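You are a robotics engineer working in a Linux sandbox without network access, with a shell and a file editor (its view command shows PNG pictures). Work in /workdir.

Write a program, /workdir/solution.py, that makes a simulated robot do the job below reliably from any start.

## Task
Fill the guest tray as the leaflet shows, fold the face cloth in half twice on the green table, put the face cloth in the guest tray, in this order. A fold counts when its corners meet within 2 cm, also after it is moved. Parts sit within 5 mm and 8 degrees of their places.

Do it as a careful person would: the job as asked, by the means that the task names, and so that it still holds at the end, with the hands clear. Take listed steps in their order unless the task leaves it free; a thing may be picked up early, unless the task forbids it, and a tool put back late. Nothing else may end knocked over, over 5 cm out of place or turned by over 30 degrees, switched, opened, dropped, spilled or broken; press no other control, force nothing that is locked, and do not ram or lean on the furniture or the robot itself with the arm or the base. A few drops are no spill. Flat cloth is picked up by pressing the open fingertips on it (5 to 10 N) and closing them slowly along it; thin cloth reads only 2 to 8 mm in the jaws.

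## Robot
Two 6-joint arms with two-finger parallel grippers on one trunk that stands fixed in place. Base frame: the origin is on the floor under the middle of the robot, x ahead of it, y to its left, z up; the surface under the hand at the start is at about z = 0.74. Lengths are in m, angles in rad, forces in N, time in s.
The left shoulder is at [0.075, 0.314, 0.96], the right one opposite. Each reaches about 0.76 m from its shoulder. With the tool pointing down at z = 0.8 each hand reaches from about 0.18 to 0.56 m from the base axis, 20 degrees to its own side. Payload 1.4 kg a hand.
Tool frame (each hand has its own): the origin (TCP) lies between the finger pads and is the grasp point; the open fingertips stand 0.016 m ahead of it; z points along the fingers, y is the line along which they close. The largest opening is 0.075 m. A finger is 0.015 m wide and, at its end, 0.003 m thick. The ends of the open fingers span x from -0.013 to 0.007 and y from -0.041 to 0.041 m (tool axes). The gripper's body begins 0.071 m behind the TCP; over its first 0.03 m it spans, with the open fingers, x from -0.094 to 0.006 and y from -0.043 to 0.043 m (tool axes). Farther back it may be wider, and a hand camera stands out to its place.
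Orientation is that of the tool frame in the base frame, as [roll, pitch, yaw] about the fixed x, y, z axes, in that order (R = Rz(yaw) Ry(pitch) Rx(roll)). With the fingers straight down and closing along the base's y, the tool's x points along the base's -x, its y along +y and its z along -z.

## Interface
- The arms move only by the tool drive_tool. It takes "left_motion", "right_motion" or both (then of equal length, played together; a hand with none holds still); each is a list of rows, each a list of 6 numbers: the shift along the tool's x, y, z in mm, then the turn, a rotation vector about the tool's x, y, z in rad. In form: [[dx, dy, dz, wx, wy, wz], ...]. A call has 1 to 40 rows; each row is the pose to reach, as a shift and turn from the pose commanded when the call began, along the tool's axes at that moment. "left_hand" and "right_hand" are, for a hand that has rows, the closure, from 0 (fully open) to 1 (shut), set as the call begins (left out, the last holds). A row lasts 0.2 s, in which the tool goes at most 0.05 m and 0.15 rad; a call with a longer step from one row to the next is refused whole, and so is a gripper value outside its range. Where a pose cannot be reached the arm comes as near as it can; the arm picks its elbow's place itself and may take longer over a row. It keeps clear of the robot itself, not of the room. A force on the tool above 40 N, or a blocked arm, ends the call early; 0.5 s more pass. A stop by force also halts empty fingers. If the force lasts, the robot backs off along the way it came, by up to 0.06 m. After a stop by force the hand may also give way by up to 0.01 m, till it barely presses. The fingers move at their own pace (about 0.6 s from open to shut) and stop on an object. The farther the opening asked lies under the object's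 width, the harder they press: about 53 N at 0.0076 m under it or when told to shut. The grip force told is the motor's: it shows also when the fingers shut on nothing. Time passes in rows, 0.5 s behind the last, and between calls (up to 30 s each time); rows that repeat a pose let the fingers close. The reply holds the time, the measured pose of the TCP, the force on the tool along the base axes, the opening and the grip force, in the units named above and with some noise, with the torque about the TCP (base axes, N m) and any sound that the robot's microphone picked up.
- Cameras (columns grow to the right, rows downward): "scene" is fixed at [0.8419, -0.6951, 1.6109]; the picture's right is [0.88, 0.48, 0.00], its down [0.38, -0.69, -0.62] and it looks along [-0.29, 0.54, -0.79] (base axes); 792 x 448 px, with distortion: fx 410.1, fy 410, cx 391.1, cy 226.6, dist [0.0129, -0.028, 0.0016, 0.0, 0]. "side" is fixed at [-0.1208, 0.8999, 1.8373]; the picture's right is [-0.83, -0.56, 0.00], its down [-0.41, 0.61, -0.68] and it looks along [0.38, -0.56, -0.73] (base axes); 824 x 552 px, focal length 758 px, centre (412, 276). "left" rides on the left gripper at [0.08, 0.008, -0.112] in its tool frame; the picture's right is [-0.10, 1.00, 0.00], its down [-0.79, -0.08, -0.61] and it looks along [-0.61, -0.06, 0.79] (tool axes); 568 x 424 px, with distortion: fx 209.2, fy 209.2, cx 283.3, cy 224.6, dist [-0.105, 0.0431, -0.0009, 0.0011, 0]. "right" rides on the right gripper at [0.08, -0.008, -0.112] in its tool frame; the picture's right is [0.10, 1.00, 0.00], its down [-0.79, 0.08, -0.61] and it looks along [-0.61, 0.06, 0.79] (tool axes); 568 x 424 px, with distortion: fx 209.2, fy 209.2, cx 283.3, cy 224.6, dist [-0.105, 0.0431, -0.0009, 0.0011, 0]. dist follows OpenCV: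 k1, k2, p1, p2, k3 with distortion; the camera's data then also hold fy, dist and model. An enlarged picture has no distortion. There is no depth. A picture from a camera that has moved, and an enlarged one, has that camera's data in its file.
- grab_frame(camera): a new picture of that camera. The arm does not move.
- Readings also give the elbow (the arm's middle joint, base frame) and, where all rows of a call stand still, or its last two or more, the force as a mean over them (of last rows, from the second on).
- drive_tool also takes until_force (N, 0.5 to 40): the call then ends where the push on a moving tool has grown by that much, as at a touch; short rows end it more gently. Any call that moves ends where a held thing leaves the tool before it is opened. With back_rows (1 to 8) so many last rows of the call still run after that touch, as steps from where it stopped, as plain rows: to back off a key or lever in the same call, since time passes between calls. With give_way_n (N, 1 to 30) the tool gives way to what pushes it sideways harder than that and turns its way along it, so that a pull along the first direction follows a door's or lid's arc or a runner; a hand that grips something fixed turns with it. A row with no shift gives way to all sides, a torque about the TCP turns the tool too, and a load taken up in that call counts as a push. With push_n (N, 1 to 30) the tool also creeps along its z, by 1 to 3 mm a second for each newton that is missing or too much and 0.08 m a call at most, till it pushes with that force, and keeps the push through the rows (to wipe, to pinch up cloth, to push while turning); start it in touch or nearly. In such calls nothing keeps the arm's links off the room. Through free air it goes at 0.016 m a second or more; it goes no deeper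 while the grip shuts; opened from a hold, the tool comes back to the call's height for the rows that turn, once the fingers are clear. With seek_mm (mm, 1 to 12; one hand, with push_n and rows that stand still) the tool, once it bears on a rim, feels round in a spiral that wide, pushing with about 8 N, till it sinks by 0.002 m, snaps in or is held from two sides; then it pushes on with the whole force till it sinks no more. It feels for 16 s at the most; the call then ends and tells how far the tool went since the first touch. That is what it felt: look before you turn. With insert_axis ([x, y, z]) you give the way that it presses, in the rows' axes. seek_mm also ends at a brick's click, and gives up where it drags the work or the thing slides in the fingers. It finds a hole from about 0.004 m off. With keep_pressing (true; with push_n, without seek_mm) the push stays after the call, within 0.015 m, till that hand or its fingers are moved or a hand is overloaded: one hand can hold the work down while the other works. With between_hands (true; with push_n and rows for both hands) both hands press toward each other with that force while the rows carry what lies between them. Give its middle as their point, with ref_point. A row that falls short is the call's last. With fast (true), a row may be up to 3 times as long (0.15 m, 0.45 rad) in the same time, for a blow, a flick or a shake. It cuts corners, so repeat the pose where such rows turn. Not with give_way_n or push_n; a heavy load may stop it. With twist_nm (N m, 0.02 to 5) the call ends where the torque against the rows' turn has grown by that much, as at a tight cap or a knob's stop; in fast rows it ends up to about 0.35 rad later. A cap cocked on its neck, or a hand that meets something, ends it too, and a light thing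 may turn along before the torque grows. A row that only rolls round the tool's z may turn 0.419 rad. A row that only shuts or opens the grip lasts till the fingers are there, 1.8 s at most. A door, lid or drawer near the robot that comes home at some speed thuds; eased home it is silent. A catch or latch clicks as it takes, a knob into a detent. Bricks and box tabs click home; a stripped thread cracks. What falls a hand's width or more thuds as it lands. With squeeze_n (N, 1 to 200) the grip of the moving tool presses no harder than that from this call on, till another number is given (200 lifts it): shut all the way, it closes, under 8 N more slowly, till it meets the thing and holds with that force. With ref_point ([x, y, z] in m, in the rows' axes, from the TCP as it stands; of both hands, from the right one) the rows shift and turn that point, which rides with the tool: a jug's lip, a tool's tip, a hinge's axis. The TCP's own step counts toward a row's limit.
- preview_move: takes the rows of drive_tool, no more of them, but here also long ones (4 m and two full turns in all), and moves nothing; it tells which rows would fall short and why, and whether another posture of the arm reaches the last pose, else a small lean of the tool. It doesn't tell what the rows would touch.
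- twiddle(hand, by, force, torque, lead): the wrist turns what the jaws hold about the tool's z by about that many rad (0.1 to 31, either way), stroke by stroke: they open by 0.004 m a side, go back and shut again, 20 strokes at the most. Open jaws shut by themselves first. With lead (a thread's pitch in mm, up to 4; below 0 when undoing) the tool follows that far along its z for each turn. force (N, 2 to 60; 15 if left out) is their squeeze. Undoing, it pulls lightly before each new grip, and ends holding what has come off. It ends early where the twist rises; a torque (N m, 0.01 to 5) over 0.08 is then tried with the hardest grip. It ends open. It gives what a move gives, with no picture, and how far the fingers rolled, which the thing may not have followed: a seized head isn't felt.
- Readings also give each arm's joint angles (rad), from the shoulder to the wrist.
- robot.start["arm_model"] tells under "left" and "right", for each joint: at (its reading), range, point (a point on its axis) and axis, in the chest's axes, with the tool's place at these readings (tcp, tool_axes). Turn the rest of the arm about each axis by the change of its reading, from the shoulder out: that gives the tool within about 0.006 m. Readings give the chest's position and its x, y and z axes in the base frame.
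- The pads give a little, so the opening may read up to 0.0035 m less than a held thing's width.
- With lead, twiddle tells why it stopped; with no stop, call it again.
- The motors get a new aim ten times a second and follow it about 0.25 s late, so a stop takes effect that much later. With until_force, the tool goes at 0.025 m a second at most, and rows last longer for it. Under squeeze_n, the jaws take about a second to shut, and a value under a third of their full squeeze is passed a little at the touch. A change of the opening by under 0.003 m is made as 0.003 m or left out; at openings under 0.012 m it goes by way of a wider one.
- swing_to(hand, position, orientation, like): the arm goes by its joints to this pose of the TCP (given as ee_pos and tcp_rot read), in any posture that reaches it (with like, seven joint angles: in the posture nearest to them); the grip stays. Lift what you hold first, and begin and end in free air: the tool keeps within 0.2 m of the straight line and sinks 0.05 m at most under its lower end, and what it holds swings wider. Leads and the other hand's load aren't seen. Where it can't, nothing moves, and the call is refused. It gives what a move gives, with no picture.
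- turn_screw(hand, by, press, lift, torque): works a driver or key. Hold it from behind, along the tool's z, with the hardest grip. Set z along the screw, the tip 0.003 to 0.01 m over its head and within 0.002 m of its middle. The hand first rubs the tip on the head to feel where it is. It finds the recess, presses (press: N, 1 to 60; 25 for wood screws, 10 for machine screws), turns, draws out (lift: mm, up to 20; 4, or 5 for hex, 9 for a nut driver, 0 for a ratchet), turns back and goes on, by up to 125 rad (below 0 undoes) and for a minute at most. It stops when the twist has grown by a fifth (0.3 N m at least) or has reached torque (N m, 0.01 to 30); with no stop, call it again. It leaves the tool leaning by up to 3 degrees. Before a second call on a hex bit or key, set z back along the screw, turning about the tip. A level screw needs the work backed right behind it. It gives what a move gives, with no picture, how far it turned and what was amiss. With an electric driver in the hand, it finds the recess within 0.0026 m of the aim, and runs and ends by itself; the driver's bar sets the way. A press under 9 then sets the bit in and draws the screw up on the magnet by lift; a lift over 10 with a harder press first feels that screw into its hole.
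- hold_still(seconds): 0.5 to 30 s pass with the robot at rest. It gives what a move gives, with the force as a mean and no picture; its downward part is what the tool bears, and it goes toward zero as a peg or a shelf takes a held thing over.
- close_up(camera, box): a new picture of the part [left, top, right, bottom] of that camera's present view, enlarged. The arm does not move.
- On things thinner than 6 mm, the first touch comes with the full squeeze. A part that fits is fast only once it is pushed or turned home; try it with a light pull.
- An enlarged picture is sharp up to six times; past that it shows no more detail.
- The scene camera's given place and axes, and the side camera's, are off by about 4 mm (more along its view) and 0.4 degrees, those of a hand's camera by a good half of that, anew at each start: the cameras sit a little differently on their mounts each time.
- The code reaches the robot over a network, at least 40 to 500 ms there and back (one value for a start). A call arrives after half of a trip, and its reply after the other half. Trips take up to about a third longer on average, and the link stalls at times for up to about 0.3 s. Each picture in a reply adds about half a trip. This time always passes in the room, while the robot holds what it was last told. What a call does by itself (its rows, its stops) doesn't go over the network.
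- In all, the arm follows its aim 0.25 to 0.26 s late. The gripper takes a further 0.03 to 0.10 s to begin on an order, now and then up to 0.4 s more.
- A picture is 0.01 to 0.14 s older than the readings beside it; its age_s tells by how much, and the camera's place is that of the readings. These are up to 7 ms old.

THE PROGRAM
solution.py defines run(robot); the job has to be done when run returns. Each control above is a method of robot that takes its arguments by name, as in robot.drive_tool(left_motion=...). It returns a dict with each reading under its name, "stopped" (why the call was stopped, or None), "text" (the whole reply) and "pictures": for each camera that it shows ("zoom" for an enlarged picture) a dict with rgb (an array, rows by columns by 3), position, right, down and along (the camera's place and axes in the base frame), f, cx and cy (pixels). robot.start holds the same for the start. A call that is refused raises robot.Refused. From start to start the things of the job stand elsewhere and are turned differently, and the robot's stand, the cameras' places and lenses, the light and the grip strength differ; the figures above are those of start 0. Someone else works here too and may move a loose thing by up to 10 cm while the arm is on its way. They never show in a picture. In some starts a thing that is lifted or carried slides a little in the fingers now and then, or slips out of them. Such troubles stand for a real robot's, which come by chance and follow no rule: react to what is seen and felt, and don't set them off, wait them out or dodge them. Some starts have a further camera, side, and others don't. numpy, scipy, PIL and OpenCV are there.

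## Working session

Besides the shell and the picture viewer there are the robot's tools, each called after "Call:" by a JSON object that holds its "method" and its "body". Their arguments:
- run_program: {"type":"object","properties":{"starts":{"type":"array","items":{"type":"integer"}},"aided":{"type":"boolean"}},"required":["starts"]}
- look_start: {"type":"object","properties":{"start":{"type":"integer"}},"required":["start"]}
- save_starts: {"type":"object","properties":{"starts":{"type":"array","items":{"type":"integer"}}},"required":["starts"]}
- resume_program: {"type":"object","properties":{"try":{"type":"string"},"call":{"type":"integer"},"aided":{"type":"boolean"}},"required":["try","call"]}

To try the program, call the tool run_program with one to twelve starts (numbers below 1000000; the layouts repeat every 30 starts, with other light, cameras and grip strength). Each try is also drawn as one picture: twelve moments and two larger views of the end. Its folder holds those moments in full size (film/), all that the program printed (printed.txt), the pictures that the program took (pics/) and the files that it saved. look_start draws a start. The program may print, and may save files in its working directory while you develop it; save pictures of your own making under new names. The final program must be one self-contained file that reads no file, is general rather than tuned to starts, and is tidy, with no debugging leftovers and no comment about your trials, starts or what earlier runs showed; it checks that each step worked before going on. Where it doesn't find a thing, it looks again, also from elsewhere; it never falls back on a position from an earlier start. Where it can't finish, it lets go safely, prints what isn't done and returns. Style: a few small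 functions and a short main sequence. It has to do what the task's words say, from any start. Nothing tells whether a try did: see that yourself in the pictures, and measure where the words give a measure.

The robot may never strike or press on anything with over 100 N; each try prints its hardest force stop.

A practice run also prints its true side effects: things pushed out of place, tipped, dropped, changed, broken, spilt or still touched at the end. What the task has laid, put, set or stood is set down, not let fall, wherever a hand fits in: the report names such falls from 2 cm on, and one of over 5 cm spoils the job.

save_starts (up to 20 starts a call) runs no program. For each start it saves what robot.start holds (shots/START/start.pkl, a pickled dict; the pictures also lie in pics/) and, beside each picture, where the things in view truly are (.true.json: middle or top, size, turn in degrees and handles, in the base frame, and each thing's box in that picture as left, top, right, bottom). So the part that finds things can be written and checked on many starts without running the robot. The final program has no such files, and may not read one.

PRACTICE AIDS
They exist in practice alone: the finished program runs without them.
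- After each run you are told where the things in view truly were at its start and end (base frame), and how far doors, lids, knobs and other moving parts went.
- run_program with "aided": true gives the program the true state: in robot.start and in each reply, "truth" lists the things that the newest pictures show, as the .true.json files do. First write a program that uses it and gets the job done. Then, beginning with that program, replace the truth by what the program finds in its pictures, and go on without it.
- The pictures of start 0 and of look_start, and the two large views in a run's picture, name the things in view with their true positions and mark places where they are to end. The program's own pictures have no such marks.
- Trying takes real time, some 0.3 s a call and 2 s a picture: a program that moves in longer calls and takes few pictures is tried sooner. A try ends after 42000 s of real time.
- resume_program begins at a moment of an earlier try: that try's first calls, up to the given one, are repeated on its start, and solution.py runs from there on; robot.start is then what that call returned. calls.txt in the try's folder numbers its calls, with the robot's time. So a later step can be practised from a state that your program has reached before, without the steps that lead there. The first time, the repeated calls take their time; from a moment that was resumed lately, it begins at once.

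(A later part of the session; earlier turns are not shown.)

Call:
{"method": "run_program", "body": {"starts": [6,7,8,9,10,12,13,14,15,16,20,28], "aided": true}}

```text
start 6: the program ran to its end; ended at 2096 s after 826 calls; force stops 0; side effects: none; picture: runs/050_start6/film.png
truly, at the start (base frame, m): guest tray middle [0.49, -0.192, 0.753], turned 168.0 degrees; round soap dish middle [0.748, 0.284, 0.751], turned 126.0 degrees; round honey soap middle [0.634, 0.195, 0.754], turned -131.0 degrees; hand salve pot middle [0.694, 0.431, 0.761], turned -4.0 degrees; votive candle middle [0.386, 0.182, 0.765], turned -64.0 degrees; lip balm tube middle [0.422, 0.314, 0.773], turned -93.0 degrees; face cloth middle [0.539, 0.109, 0.761], its own corners [[0.557, 0.1, 0.743], [0.585, 0.011, 0.751], [0.576, 0.011, 0.771], [0.579, 0.244, 0.743]], 26% lying open; green table top [0.66, 0.05, 0.74], turned -90.0 degrees; guest tray top [0.501, -0.142, 0.746], turned 168.0 degrees
truly, at the end (base frame, m): guest tray middle [0.489, -0.192, 0.753], turned 168.0 degrees; round soap dish middle [0.527, -0.302, 0.757], turned -122.0 degrees; round honey soap middle [0.529, -0.3, 0.766], turned 89.0 degrees; hand salve pot middle [0.444, -0.309, 0.767], turned -35.0 degrees; votive candle middle [0.4, -0.255, 0.771], turned -155.0 degrees; lip balm tube middle [0.468, -0.256, 0.779], turned -152.0 degrees; face cloth middle [0.51, -0.14, 0.766], its own corners [[0.444, -0.069, 0.751], [0.548, -0.095, 0.749], [0.452, -0.069, 0.758], [0.438, -0.088, 0.755]], 21% lying open; green table top [0.66, 0.05, 0.74], turned -90.0 degrees; guest tray top [0.501, -0.141, 0.746], turned 168.0 degrees

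start 7: the program ran to its end; ended at 1340 s after 651 calls; force stops 0; side effects: none; picture: runs/050_start7/film.png
truly, at the start (base frame, m): guest tray middle [0.494, -0.202, 0.753], turned -70.0 degrees; round soap dish middle [0.515, 0.358, 0.751], turned 13.0 degrees; round honey soap middle [0.33, 0.288, 0.754], turned -59.0 degrees; hand salve pot middle [0.596, 0.236, 0.761], turned 71.0 degrees; votive candle middle [0.444, 0.223, 0.765], turned 167.0 degrees; lip balm tube middle [0.38, 0.367, 0.773], turned -87.0 degrees; face cloth middle [0.545, 0.084, 0.763], its own corners [[0.569, 0.08, 0.743], [0.575, -0.022, 0.749], [0.522, 0.102, 0.8], [0.602, 0.194, 0.743]], 23% lying open; green table top [0.61, 0.05, 0.74], turned -90.0 degrees; guest tray top [0.445, -0.22, 0.746], turned -70.0 degrees
truly, at the end (base frame, m): guest tray middle [0.494, -0.202, 0.753], turned -70.0 degrees; round soap dish middle [0.569, -0.111, 0.757], turned -57.0 degrees; round honey soap middle [0.569, -0.113, 0.766], turned -127.0 degrees; hand salve pot middle [0.618, -0.178, 0.767], turned -48.0 degrees; votive candle middle [0.596, -0.242, 0.771], turned -35.0 degrees; lip balm tube middle [0.562, -0.187, 0.779], turned 64.0 degrees; face cloth middle [0.448, -0.214, 0.769], its own corners [[0.382, -0.157, 0.749], [0.425, -0.295, 0.749], [0.403, -0.295, 0.749], [0.424, -0.297, 0.764]], 20% lying open; green table top [0.61, 0.05, 0.74], turned -90.0 degrees; guest tray top [0.445, -0.22, 0.746], turned -70.0 degrees

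start 8: the program ran to its end; ended at 671 s after 316 calls; force stops 0; side effects: none; picture: runs/050_start8/film.png
truly, at the start (base frame, m): guest tray middle [0.547, -0.289, 0.753], turned 82.0 degrees; round soap dish middle [0.65, 0.159, 0.751], turned 148.0 degrees; round honey soap middle [0.567, 0.23, 0.754], turned 106.0 degrees; hand salve pot middle [0.397, 0.037, 0.761], turned -175.0 degrees; votive candle middle [0.433, 0.182, 0.765], turned 107.0 degrees; lip balm tube middle [0.527, 0.144, 0.773], turned -55.0 degrees; face cloth middle [0.539, -0.041, 0.761], its own corners [[0.557, -0.05, 0.743], [0.585, -0.14, 0.751], [0.576, -0.139, 0.771], [0.579, 0.094, 0.743]], 26% lying open; green table top [0.66, -0.1, 0.74], turned -90.0 degrees; guest tray top [0.599, -0.296, 0.746], turned 82.0 degrees
truly, at the end (base frame, m): guest tray middle [0.547, -0.289, 0.753], turned 82.0 degrees; round soap dish middle [0.441, -0.335, 0.757], turned 42.0 degrees; round honey soap middle [0.441, -0.337, 0.766], turned -127.0 degrees; hand salve pot middle [0.428, -0.253, 0.767], turned -135.0 degrees; votive candle middle [0.477, -0.204, 0.771], turned 96.0 degrees; lip balm tube middle [0.482, -0.271, 0.779], turned -117.0 degrees; face cloth middle [0.526, 0.116, 0.746], its own corners [[0.447, 0.005, 0.745], [0.661, -0.025, 0.743], [0.667, 0.251, 0.744], [0.378, 0.258, 0.743]], 84% lying open; green table top [0.66, -0.1, 0.74], turned -90.0 degrees; guest tray top [0.599, -0.296, 0.746], turned 82.0 degrees; guest tray leaflet middle [0.863, -0.087, 0.873], turned -97.0 degrees
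   for arm in arms}, 0.1)
                      ^^^^^^^^^^^^^^^^^^^^^^
  File "solution.py", line 355, in follow
    raise Trouble("a pose is out of reach")
<run_path>.Trouble: a pose is out of reach

start 9: the program ran to its end; ended at 814 s after 391 calls; force stops 0; side effects: none; picture: runs/050_start9/film.png
truly, at the start (base frame, m): guest tray middle [0.431, -0.243, 0.753], turned 40.0 degrees; round soap dish middle [0.551, 0.252, 0.751], turned 174.0 degrees; round honey soap middle [0.528, 0.135, 0.754], turned 46.0 degrees; hand salve pot middle [0.621, 0.37, 0.761], turned -19.0 degrees; votive candle middle [0.476, 0.332, 0.765], turned -98.0 degrees; lip balm tube middle [0.415, 0.324, 0.773], turned -60.0 degrees; face cloth middle [0.439, 0.059, 0.761], its own corners [[0.457, 0.05, 0.743], [0.485, -0.04, 0.751], [0.476, -0.039, 0.771], [0.479, 0.194, 0.743]], 26% lying open; green table top [0.56, 0.0, 0.74], turned -90.0 degrees; guest tray top [0.465, -0.282, 0.746], turned 40.0 degrees
truly, at the end (base frame, m): guest tray middle [0.431, -0.243, 0.753], turned 40.0 degrees; round soap dish middle [0.323, -0.205, 0.757], turned 103.0 degrees; round honey soap middle [0.321, -0.206, 0.766], turned -62.0 degrees; hand salve pot middle [0.366, -0.137, 0.767], turned -84.0 degrees; votive candle middle [0.434, -0.133, 0.771], turned 168.0 degrees; lip balm tube middle [0.395, -0.186, 0.779], turned -152.0 degrees; face cloth middle [0.416, 0.151, 0.743], its own corners [[0.259, 0.015, 0.743], [0.553, -0.003, 0.743], [0.57, 0.288, 0.743], [0.281, 0.309, 0.747]], 100% lying open; green table top [0.56, 0.0, 0.74], turned -90.0 degrees; guest tray top [0.465, -0.282, 0.746], turned 40.0 degrees

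start 10: the program ran to its end; ended at 946 s after 438 calls; force stops 0; side effects: none; picture: runs/050_start10/film.png
truly, at the start (base frame, m): guest tray middle [0.472, -0.252, 0.753], turned -13.0 degrees; round soap dish middle [0.576, 0.349, 0.751], turned -90.0 degrees; round honey soap middle [0.569, 0.264, 0.754], turned 55.0 degrees; hand salve pot middle [0.374, 0.339, 0.761], turned -50.0 degrees; votive candle middle [0.311, 0.162, 0.765], turned -1.0 degrees; lip balm tube middle [0.485, 0.225, 0.773], turned -93.0 degrees; face cloth middle [0.534, 0.08, 0.758], its own corners [[0.567, 0.056, 0.743], [0.555, -0.048, 0.748], [0.491, 0.172, 0.744], [0.613, 0.188, 0.743]], 30% lying open; green table top [0.61, 0.0, 0.74], turned -90.0 degrees; guest tray top [0.461, -0.302, 0.746], turned -13.0 degrees
truly, at the end (base frame, m): guest tray middle [0.473, -0.252, 0.753], turned -13.0 degrees; round soap dish middle [0.435, -0.142, 0.757], turned -156.0 degrees; round honey soap middle [0.435, -0.14, 0.766], turned -126.0 degrees; hand salve pot middle [0.52, -0.134, 0.767], turned -49.0 degrees; votive candle middle [0.562, -0.188, 0.771], turned -70.0 degrees; lip balm tube middle [0.496, -0.186, 0.779], turned 166.0 degrees; face cloth middle [0.425, 0.124, 0.743], its own corners [[0.572, 0.273, 0.745], [0.28, 0.271, 0.749], [0.276, -0.021, 0.743], [0.572, -0.026, 0.745]], 100% lying open; green table top [0.61, 0.0, 0.74], turned -90.0 degrees; guest tray top [0.461, -0.302, 0.746], turned -13.0 degrees

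start 12: the program ran to its end; ended at 1510 s after 639 calls; force stops 0; side effects: none; picture: runs/050_start12/film.png
truly, at the start (base frame, m): guest tray middle [0.458, -0.21, 0.753], turned -108.0 degrees; round soap dish middle [0.592, 0.041, 0.751], turned -169.0 degrees; round honey soap middle [0.29, 0.229, 0.754], turned 106.0 degrees; hand salve pot middle [0.421, 0.357, 0.761], turned -130.0 degrees; votive candle middle [0.539, 0.161, 0.765], turned 44.0 degrees; lip balm tube middle [0.353, 0.166, 0.773], turned -68.0 degrees; face cloth middle [0.406, 0.071, 0.763], its own corners [[0.429, 0.065, 0.743], [0.439, -0.035, 0.75], [0.384, 0.092, 0.8], [0.441, 0.21, 0.745]], 24% lying open; green table top [0.56, 0.0, 0.74], turned -90.0 degrees; guest tray top [0.409, -0.194, 0.746], turned -108.0 degrees
truly, at the end (base frame, m): guest tray middle [0.458, -0.21, 0.753], turned -108.0 degrees; round soap dish middle [0.574, -0.182, 0.757], turned -117.0 degrees; round honey soap middle [0.576, -0.181, 0.766], turned 83.0 degrees; hand salve pot middle [0.572, -0.266, 0.767], turned 108.0 degrees; votive candle middle [0.515, -0.305, 0.771], turned 14.0 degrees; lip balm tube middle [0.521, -0.237, 0.779], turned -139.0 degrees; face cloth middle [0.419, 0.133, 0.743], its own corners [[0.266, -0.006, 0.747], [0.56, -0.011, 0.756], [0.567, 0.276, 0.755], [0.287, 0.286, 0.755]], 99% lying open; green table top [0.56, 0.0, 0.74], turned -90.0 degrees; guest tray top [0.409, -0.194, 0.746], turned -108.0 degrees

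start 13: the program ran to its end; ended at 739 s after 369 calls; force stops 0; side effects: guest cloth on the floor; picture: runs/050_start13/film.png
truly, at the start (base frame, m): guest tray middle [0.478, -0.291, 0.753], turned -80.0 degrees; round soap dish middle [0.348, 0.241, 0.751], turned 28.0 degrees; round honey soap middle [0.665, 0.1, 0.754], turned -138.0 degrees; hand salve pot middle [0.494, 0.353, 0.761], turned -152.0 degrees; votive candle middle [0.577, 0.186, 0.765], turned 168.0 degrees; lip balm tube middle [0.361, 0.309, 0.773], turned -119.0 degrees; face cloth middle [0.441, 0.026, 0.763], its own corners [[0.457, 0.019, 0.743], [0.491, -0.07, 0.755], [0.408, 0.023, 0.797], [0.467, 0.171, 0.744]], 23% lying open; green table top [0.61, 0.0, 0.74], turned -90.0 degrees; guest tray top [0.426, -0.3, 0.746], turned -80.0 degrees
truly, at the end (base frame, m): guest tray middle [0.48, -0.291, 0.753], turned -81.0 degrees; round soap dish middle [0.57, -0.215, 0.757], turned -139.0 degrees; round honey soap middle [0.57, -0.214, 0.766], turned 37.0 degrees; hand salve pot middle [0.606, -0.291, 0.767], turned 95.0 degrees; votive candle middle [0.574, -0.35, 0.771], turned -35.0 degrees; lip balm tube middle [0.549, -0.288, 0.779], turned -135.0 degrees; face cloth middle [0.229, 0.241, 0.016], its own corners [[0.229, 0.212, 0.003], [0.153, 0.295, 0.003], [0.197, 0.42, 0.01], [0.297, 0.209, 0.006]], 32% lying open; green table top [0.61, 0.0, 0.74], turned -90.0 degrees; guest tray top [0.428, -0.299, 0.746], turned -81.0 degrees

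start 14: the program ran to its end; ended at 468 s after 229 calls; force stops 0; side effects: none; picture: runs/050_start14/film.png
truly, at the start (base frame, m): guest tray middle [0.444, -0.382, 0.753], turned -104.0 degrees; round soap dish middle [0.488, 0.151, 0.751], turned 1.0 degrees; round honey soap middle [0.492, 0.006, 0.754], turned -164.0 degrees; hand salve pot middle [0.254, 0.173, 0.761], turned 55.0 degrees; votive candle middle [0.377, 0.129, 0.765], turned -110.0 degrees; lip balm tube middle [0.399, 0.259, 0.773], turned -92.0 degrees; face cloth middle [0.361, -0.071, 0.764], its own corners [[0.382, -0.07, 0.743], [0.43, -0.149, 0.747], [0.426, -0.165, 0.752], [0.346, 0.075, 0.749]], 24% lying open; green table top [0.51, -0.1, 0.74], turned -90.0 degrees; guest tray top [0.393, -0.37, 0.746], turned -104.0 degrees
truly, at the end (base frame, m): guest tray middle [0.444, -0.382, 0.753], turned -104.0 degrees; round soap dish middle [0.557, -0.349, 0.757], turned 129.0 degrees; round honey soap middle [0.557, -0.347, 0.766], turned 156.0 degrees; hand salve pot middle [0.254, 0.173, 0.761], turned 55.0 degrees; votive candle middle [0.377, 0.129, 0.765], turned -110.0 degrees; lip balm tube middle [0.399, 0.259, 0.773], turned -92.0 degrees; face cloth middle [0.361, -0.071, 0.764], its own corners [[0.382, -0.07, 0.743], [0.43, -0.149, 0.747], [0.426, -0.165, 0.752], [0.346, 0.075, 0.749]], 24% lying open; green table top [0.51, -0.1, 0.74], turned -90.0 degrees; guest tray top [0.393, -0.37, 0.746], turned -104.0 degrees
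)
    ~~~~~~~~~^^^^^^^^^^^^^^^^^^^^^^^^^^^^^^^^^^^^^^^^^^^^^^^^^^^^^^^^^
  File "solution.py", line 347, in play
    raise Trouble("the move was cut short")
<run_path>.Trouble: the move was cut short

start 15: the program ran to its end; ended at 2234 s after 1169 calls; force stops 0; side effects: none; picture: runs/050_start15/film.png
truly, at the start (base frame, m): guest tray middle [0.518, -0.189, 0.753], turned 151.0 degrees; round soap dish middle [0.342, 0.327, 0.751], turned -60.0 degrees; round honey soap middle [0.486, 0.377, 0.754], turned -136.0 degrees; hand salve pot middle [0.595, 0.382, 0.761], turned -56.0 degrees; votive candle middle [0.362, 0.191, 0.765], turned 25.0 degrees; lip balm tube middle [0.547, 0.261, 0.773], turned -108.0 degrees; face cloth middle [0.471, 0.131, 0.762], its own corners [[0.49, 0.128, 0.743], [0.506, 0.029, 0.75], [0.504, 0.021, 0.757], [0.504, 0.271, 0.743]], 26% lying open; green table top [0.61, 0.05, 0.74], turned -90.0 degrees; guest tray top [0.543, -0.143, 0.746], turned 151.0 degrees
truly, at the end (base frame, m): guest tray middle [0.518, -0.189, 0.753], turned 151.0 degrees; round soap dish middle [0.522, -0.305, 0.757], turned -171.0 degrees; round honey soap middle [0.522, -0.305, 0.766], turned 104.0 degrees; hand salve pot middle [0.439, -0.288, 0.767], turned -128.0 degrees; votive candle middle [0.415, -0.225, 0.771], turned -85.0 degrees; lip balm tube middle [0.477, -0.245, 0.779], turned 91.0 degrees; face cloth middle [0.471, 0.131, 0.762], its own corners [[0.49, 0.128, 0.743], [0.506, 0.029, 0.75], [0.504, 0.021, 0.757], [0.504, 0.271, 0.743]], 26% lying open; green table top [0.61, 0.05, 0.74], turned -90.0 degrees; guest tray top [0.543, -0.143, 0.746], turned 151.0 degrees; guest tray leaflet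 middle [0.82, 0.066, 0.873], turned -89.0 degrees; cheese press leaflet middle [0.69, 0.309, 0.533], turned 0.0 degrees

start 16: the program ran to its end; ended at 1040 s after 410 calls; force stops 0; side effects: none; picture: runs/050_start16/film.png
truly, at the start (base frame, m): guest tray middle [0.478, -0.208, 0.753], turned 82.0 degrees; round soap dish middle [0.439, 0.436, 0.751], turned -68.0 degrees; round honey soap middle [0.334, 0.409, 0.754], turned -167.0 degrees; hand salve pot middle [0.349, 0.279, 0.761], turned 153.0 degrees; votive candle middle [0.316, 0.193, 0.765], turned 31.0 degrees; lip balm tube middle [0.453, 0.272, 0.773], turned -128.0 degrees; face cloth middle [0.493, 0.15, 0.764], its own corners [[0.509, 0.153, 0.743], [0.565, 0.076, 0.751], [0.559, 0.056, 0.748], [0.471, 0.295, 0.752]], 24% lying open; green table top [0.56, 0.05, 0.74], turned -90.0 degrees; guest tray top [0.53, -0.215, 0.746], turned 82.0 degrees
truly, at the end (base frame, m): guest tray middle [0.478, -0.208, 0.753], turned 82.0 degrees; round soap dish middle [0.372, -0.252, 0.757], turned -147.0 degrees; round honey soap middle [0.373, -0.252, 0.766], turned 43.0 degrees; hand salve pot middle [0.359, -0.17, 0.767], turned 71.0 degrees; votive candle middle [0.408, -0.124, 0.771], turned 33.0 degrees; lip balm tube middle [0.413, -0.19, 0.779], turned 98.0 degrees; face cloth middle [0.432, 0.129, 0.743], its own corners [[0.284, -0.011, 0.747], [0.295, 0.278, 0.756], [0.581, 0.267, 0.75], [0.578, -0.02, 0.746]], 99% lying open; green table top [0.56, 0.05, 0.74], turned -90.0 degrees; guest tray top [0.53, -0.215, 0.746], turned 82.0 degrees

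start 20: the program ran to its end; ended at 2348 s after 1292 calls; force stops 0; side effects: none; picture: runs/050_start20/film.png
truly, at the start (base frame, m): guest tray middle [0.511, -0.137, 0.753], turned -175.0 degrees; round soap dish middle [0.398, 0.449, 0.751], turned 30.0 degrees; round honey soap middle [0.385, 0.308, 0.754], turned -178.0 degrees; hand salve pot middle [0.756, 0.228, 0.761], turned -180.0 degrees; votive candle middle [0.43, 0.121, 0.765], turned -13.0 degrees; lip balm tube middle [0.493, 0.439, 0.773], turned -103.0 degrees; face cloth middle [0.539, 0.159, 0.761], its own corners [[0.557, 0.15, 0.743], [0.585, 0.06, 0.751], [0.576, 0.061, 0.771], [0.579, 0.294, 0.743]], 26% lying open; green table top [0.66, 0.1, 0.74], turned -90.0 degrees; guest tray top [0.506, -0.086, 0.746], turned -175.0 degrees
truly, at the end (base frame, m): guest tray middle [0.511, -0.137, 0.753], turned -175.0 degrees; round soap dish middle [0.582, -0.231, 0.757], turned -102.0 degrees; round honey soap middle [0.584, -0.231, 0.766], turned 139.0 degrees; hand salve pot middle [0.503, -0.262, 0.767], turned -3.0 degrees; votive candle middle [0.445, -0.224, 0.771], turned -114.0 degrees; lip balm tube middle [0.51, -0.207, 0.779], turned 150.0 degrees; face cloth middle [0.539, 0.159, 0.761], its own corners [[0.557, 0.15, 0.743], [0.585, 0.06, 0.751], [0.576, 0.061, 0.771], [0.579, 0.294, 0.743]], 26% lying open; green table top [0.66, 0.1, 0.74], turned -90.0 degrees; guest tray top [0.507, -0.085, 0.746], turned -175.0 degrees; cheese press leaflet middle [0.74, 0.359, 0.533], turned 0.0 degrees; guest tray leaflet middle [0.856, -0.04, 0.873], turned -90.0 degrees

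start 28: the program ran to its end; ended at 704 s after 349 calls; force stops 0; side effects: none; picture: runs/050_start28/film.png
truly, at the start (base frame, m): guest tray middle [0.444, -0.147, 0.753], turned 111.0 degrees; round soap dish middle [0.559, 0.431, 0.751], turned -29.0 degrees; round honey soap middle [0.333, 0.455, 0.754], turned 137.0 degrees; hand salve pot middle [0.584, 0.323, 0.761], turned -92.0 degrees; votive candle middle [0.258, 0.408, 0.765], turned -79.0 degrees; lip balm tube middle [0.433, 0.416, 0.773], turned -103.0 degrees; face cloth middle [0.414, 0.146, 0.762], its own corners [[0.437, 0.14, 0.743], [0.456, 0.044, 0.75], [0.454, 0.039, 0.763], [0.442, 0.288, 0.743]], 26% lying open; green table top [0.56, 0.1, 0.74], turned -90.0 degrees; guest tray top [0.493, -0.129, 0.746], turned 111.0 degrees
truly, at the end (base frame, m): guest tray middle [0.444, -0.147, 0.753], turned 111.0 degrees; round soap dish middle [0.373, -0.239, 0.757], turned 175.0 degrees; round honey soap middle [0.374, -0.24, 0.766], turned 4.0 degrees; hand salve pot middle [0.323, -0.173, 0.767], turned -118.0 degrees; votive candle middle [0.343, -0.108, 0.771], turned 151.0 degrees; lip balm tube middle [0.378, -0.163, 0.779], turned 141.0 degrees; face cloth middle [0.399, 0.205, 0.743], its own corners [[0.556, 0.068, 0.743], [0.531, 0.363, 0.743], [0.245, 0.341, 0.749], [0.264, 0.055, 0.75]], 99% lying open; green table top [0.56, 0.1, 0.74], turned -90.0 degrees; guest tray top [0.493, -0.129, 0.746], turned 111.0 degrees
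)
    ~~~~~~~~~^^^^^^^^^^^^^^^^^^^^^^^^^^^^^^^^^^^^^^^^^^^^^^^^^^^^^^^^^
  File "solution.py", line 347, in play
    raise Trouble("the move was cut short")
<run_path>.Trouble: the move was cut short
```

```bash
cd /workdir && wc -l src/*.py && ls runs | tail -15
```

```text
    53 src/cam.py
    90 src/devhead.py
    63 src/edge0.py
   147 src/fit.py
   112 src/fold.py
   175 src/handle.py
    82 src/kin.py
   131 src/outline.py
   152 src/parts.py
   354 src/rig.py
   187 src/scene.py
   147 src/spread.py
   315 src/stow.py
    58 src/survey.py
   134 src/things.py
  2200 total
047_start0
048_start0
049_start0
050_start10
050_start12
050_start13
050_start14
050_start15
050_start16
050_start20
050_start28
050_start6
050_start7
050_start8
050_start9
```

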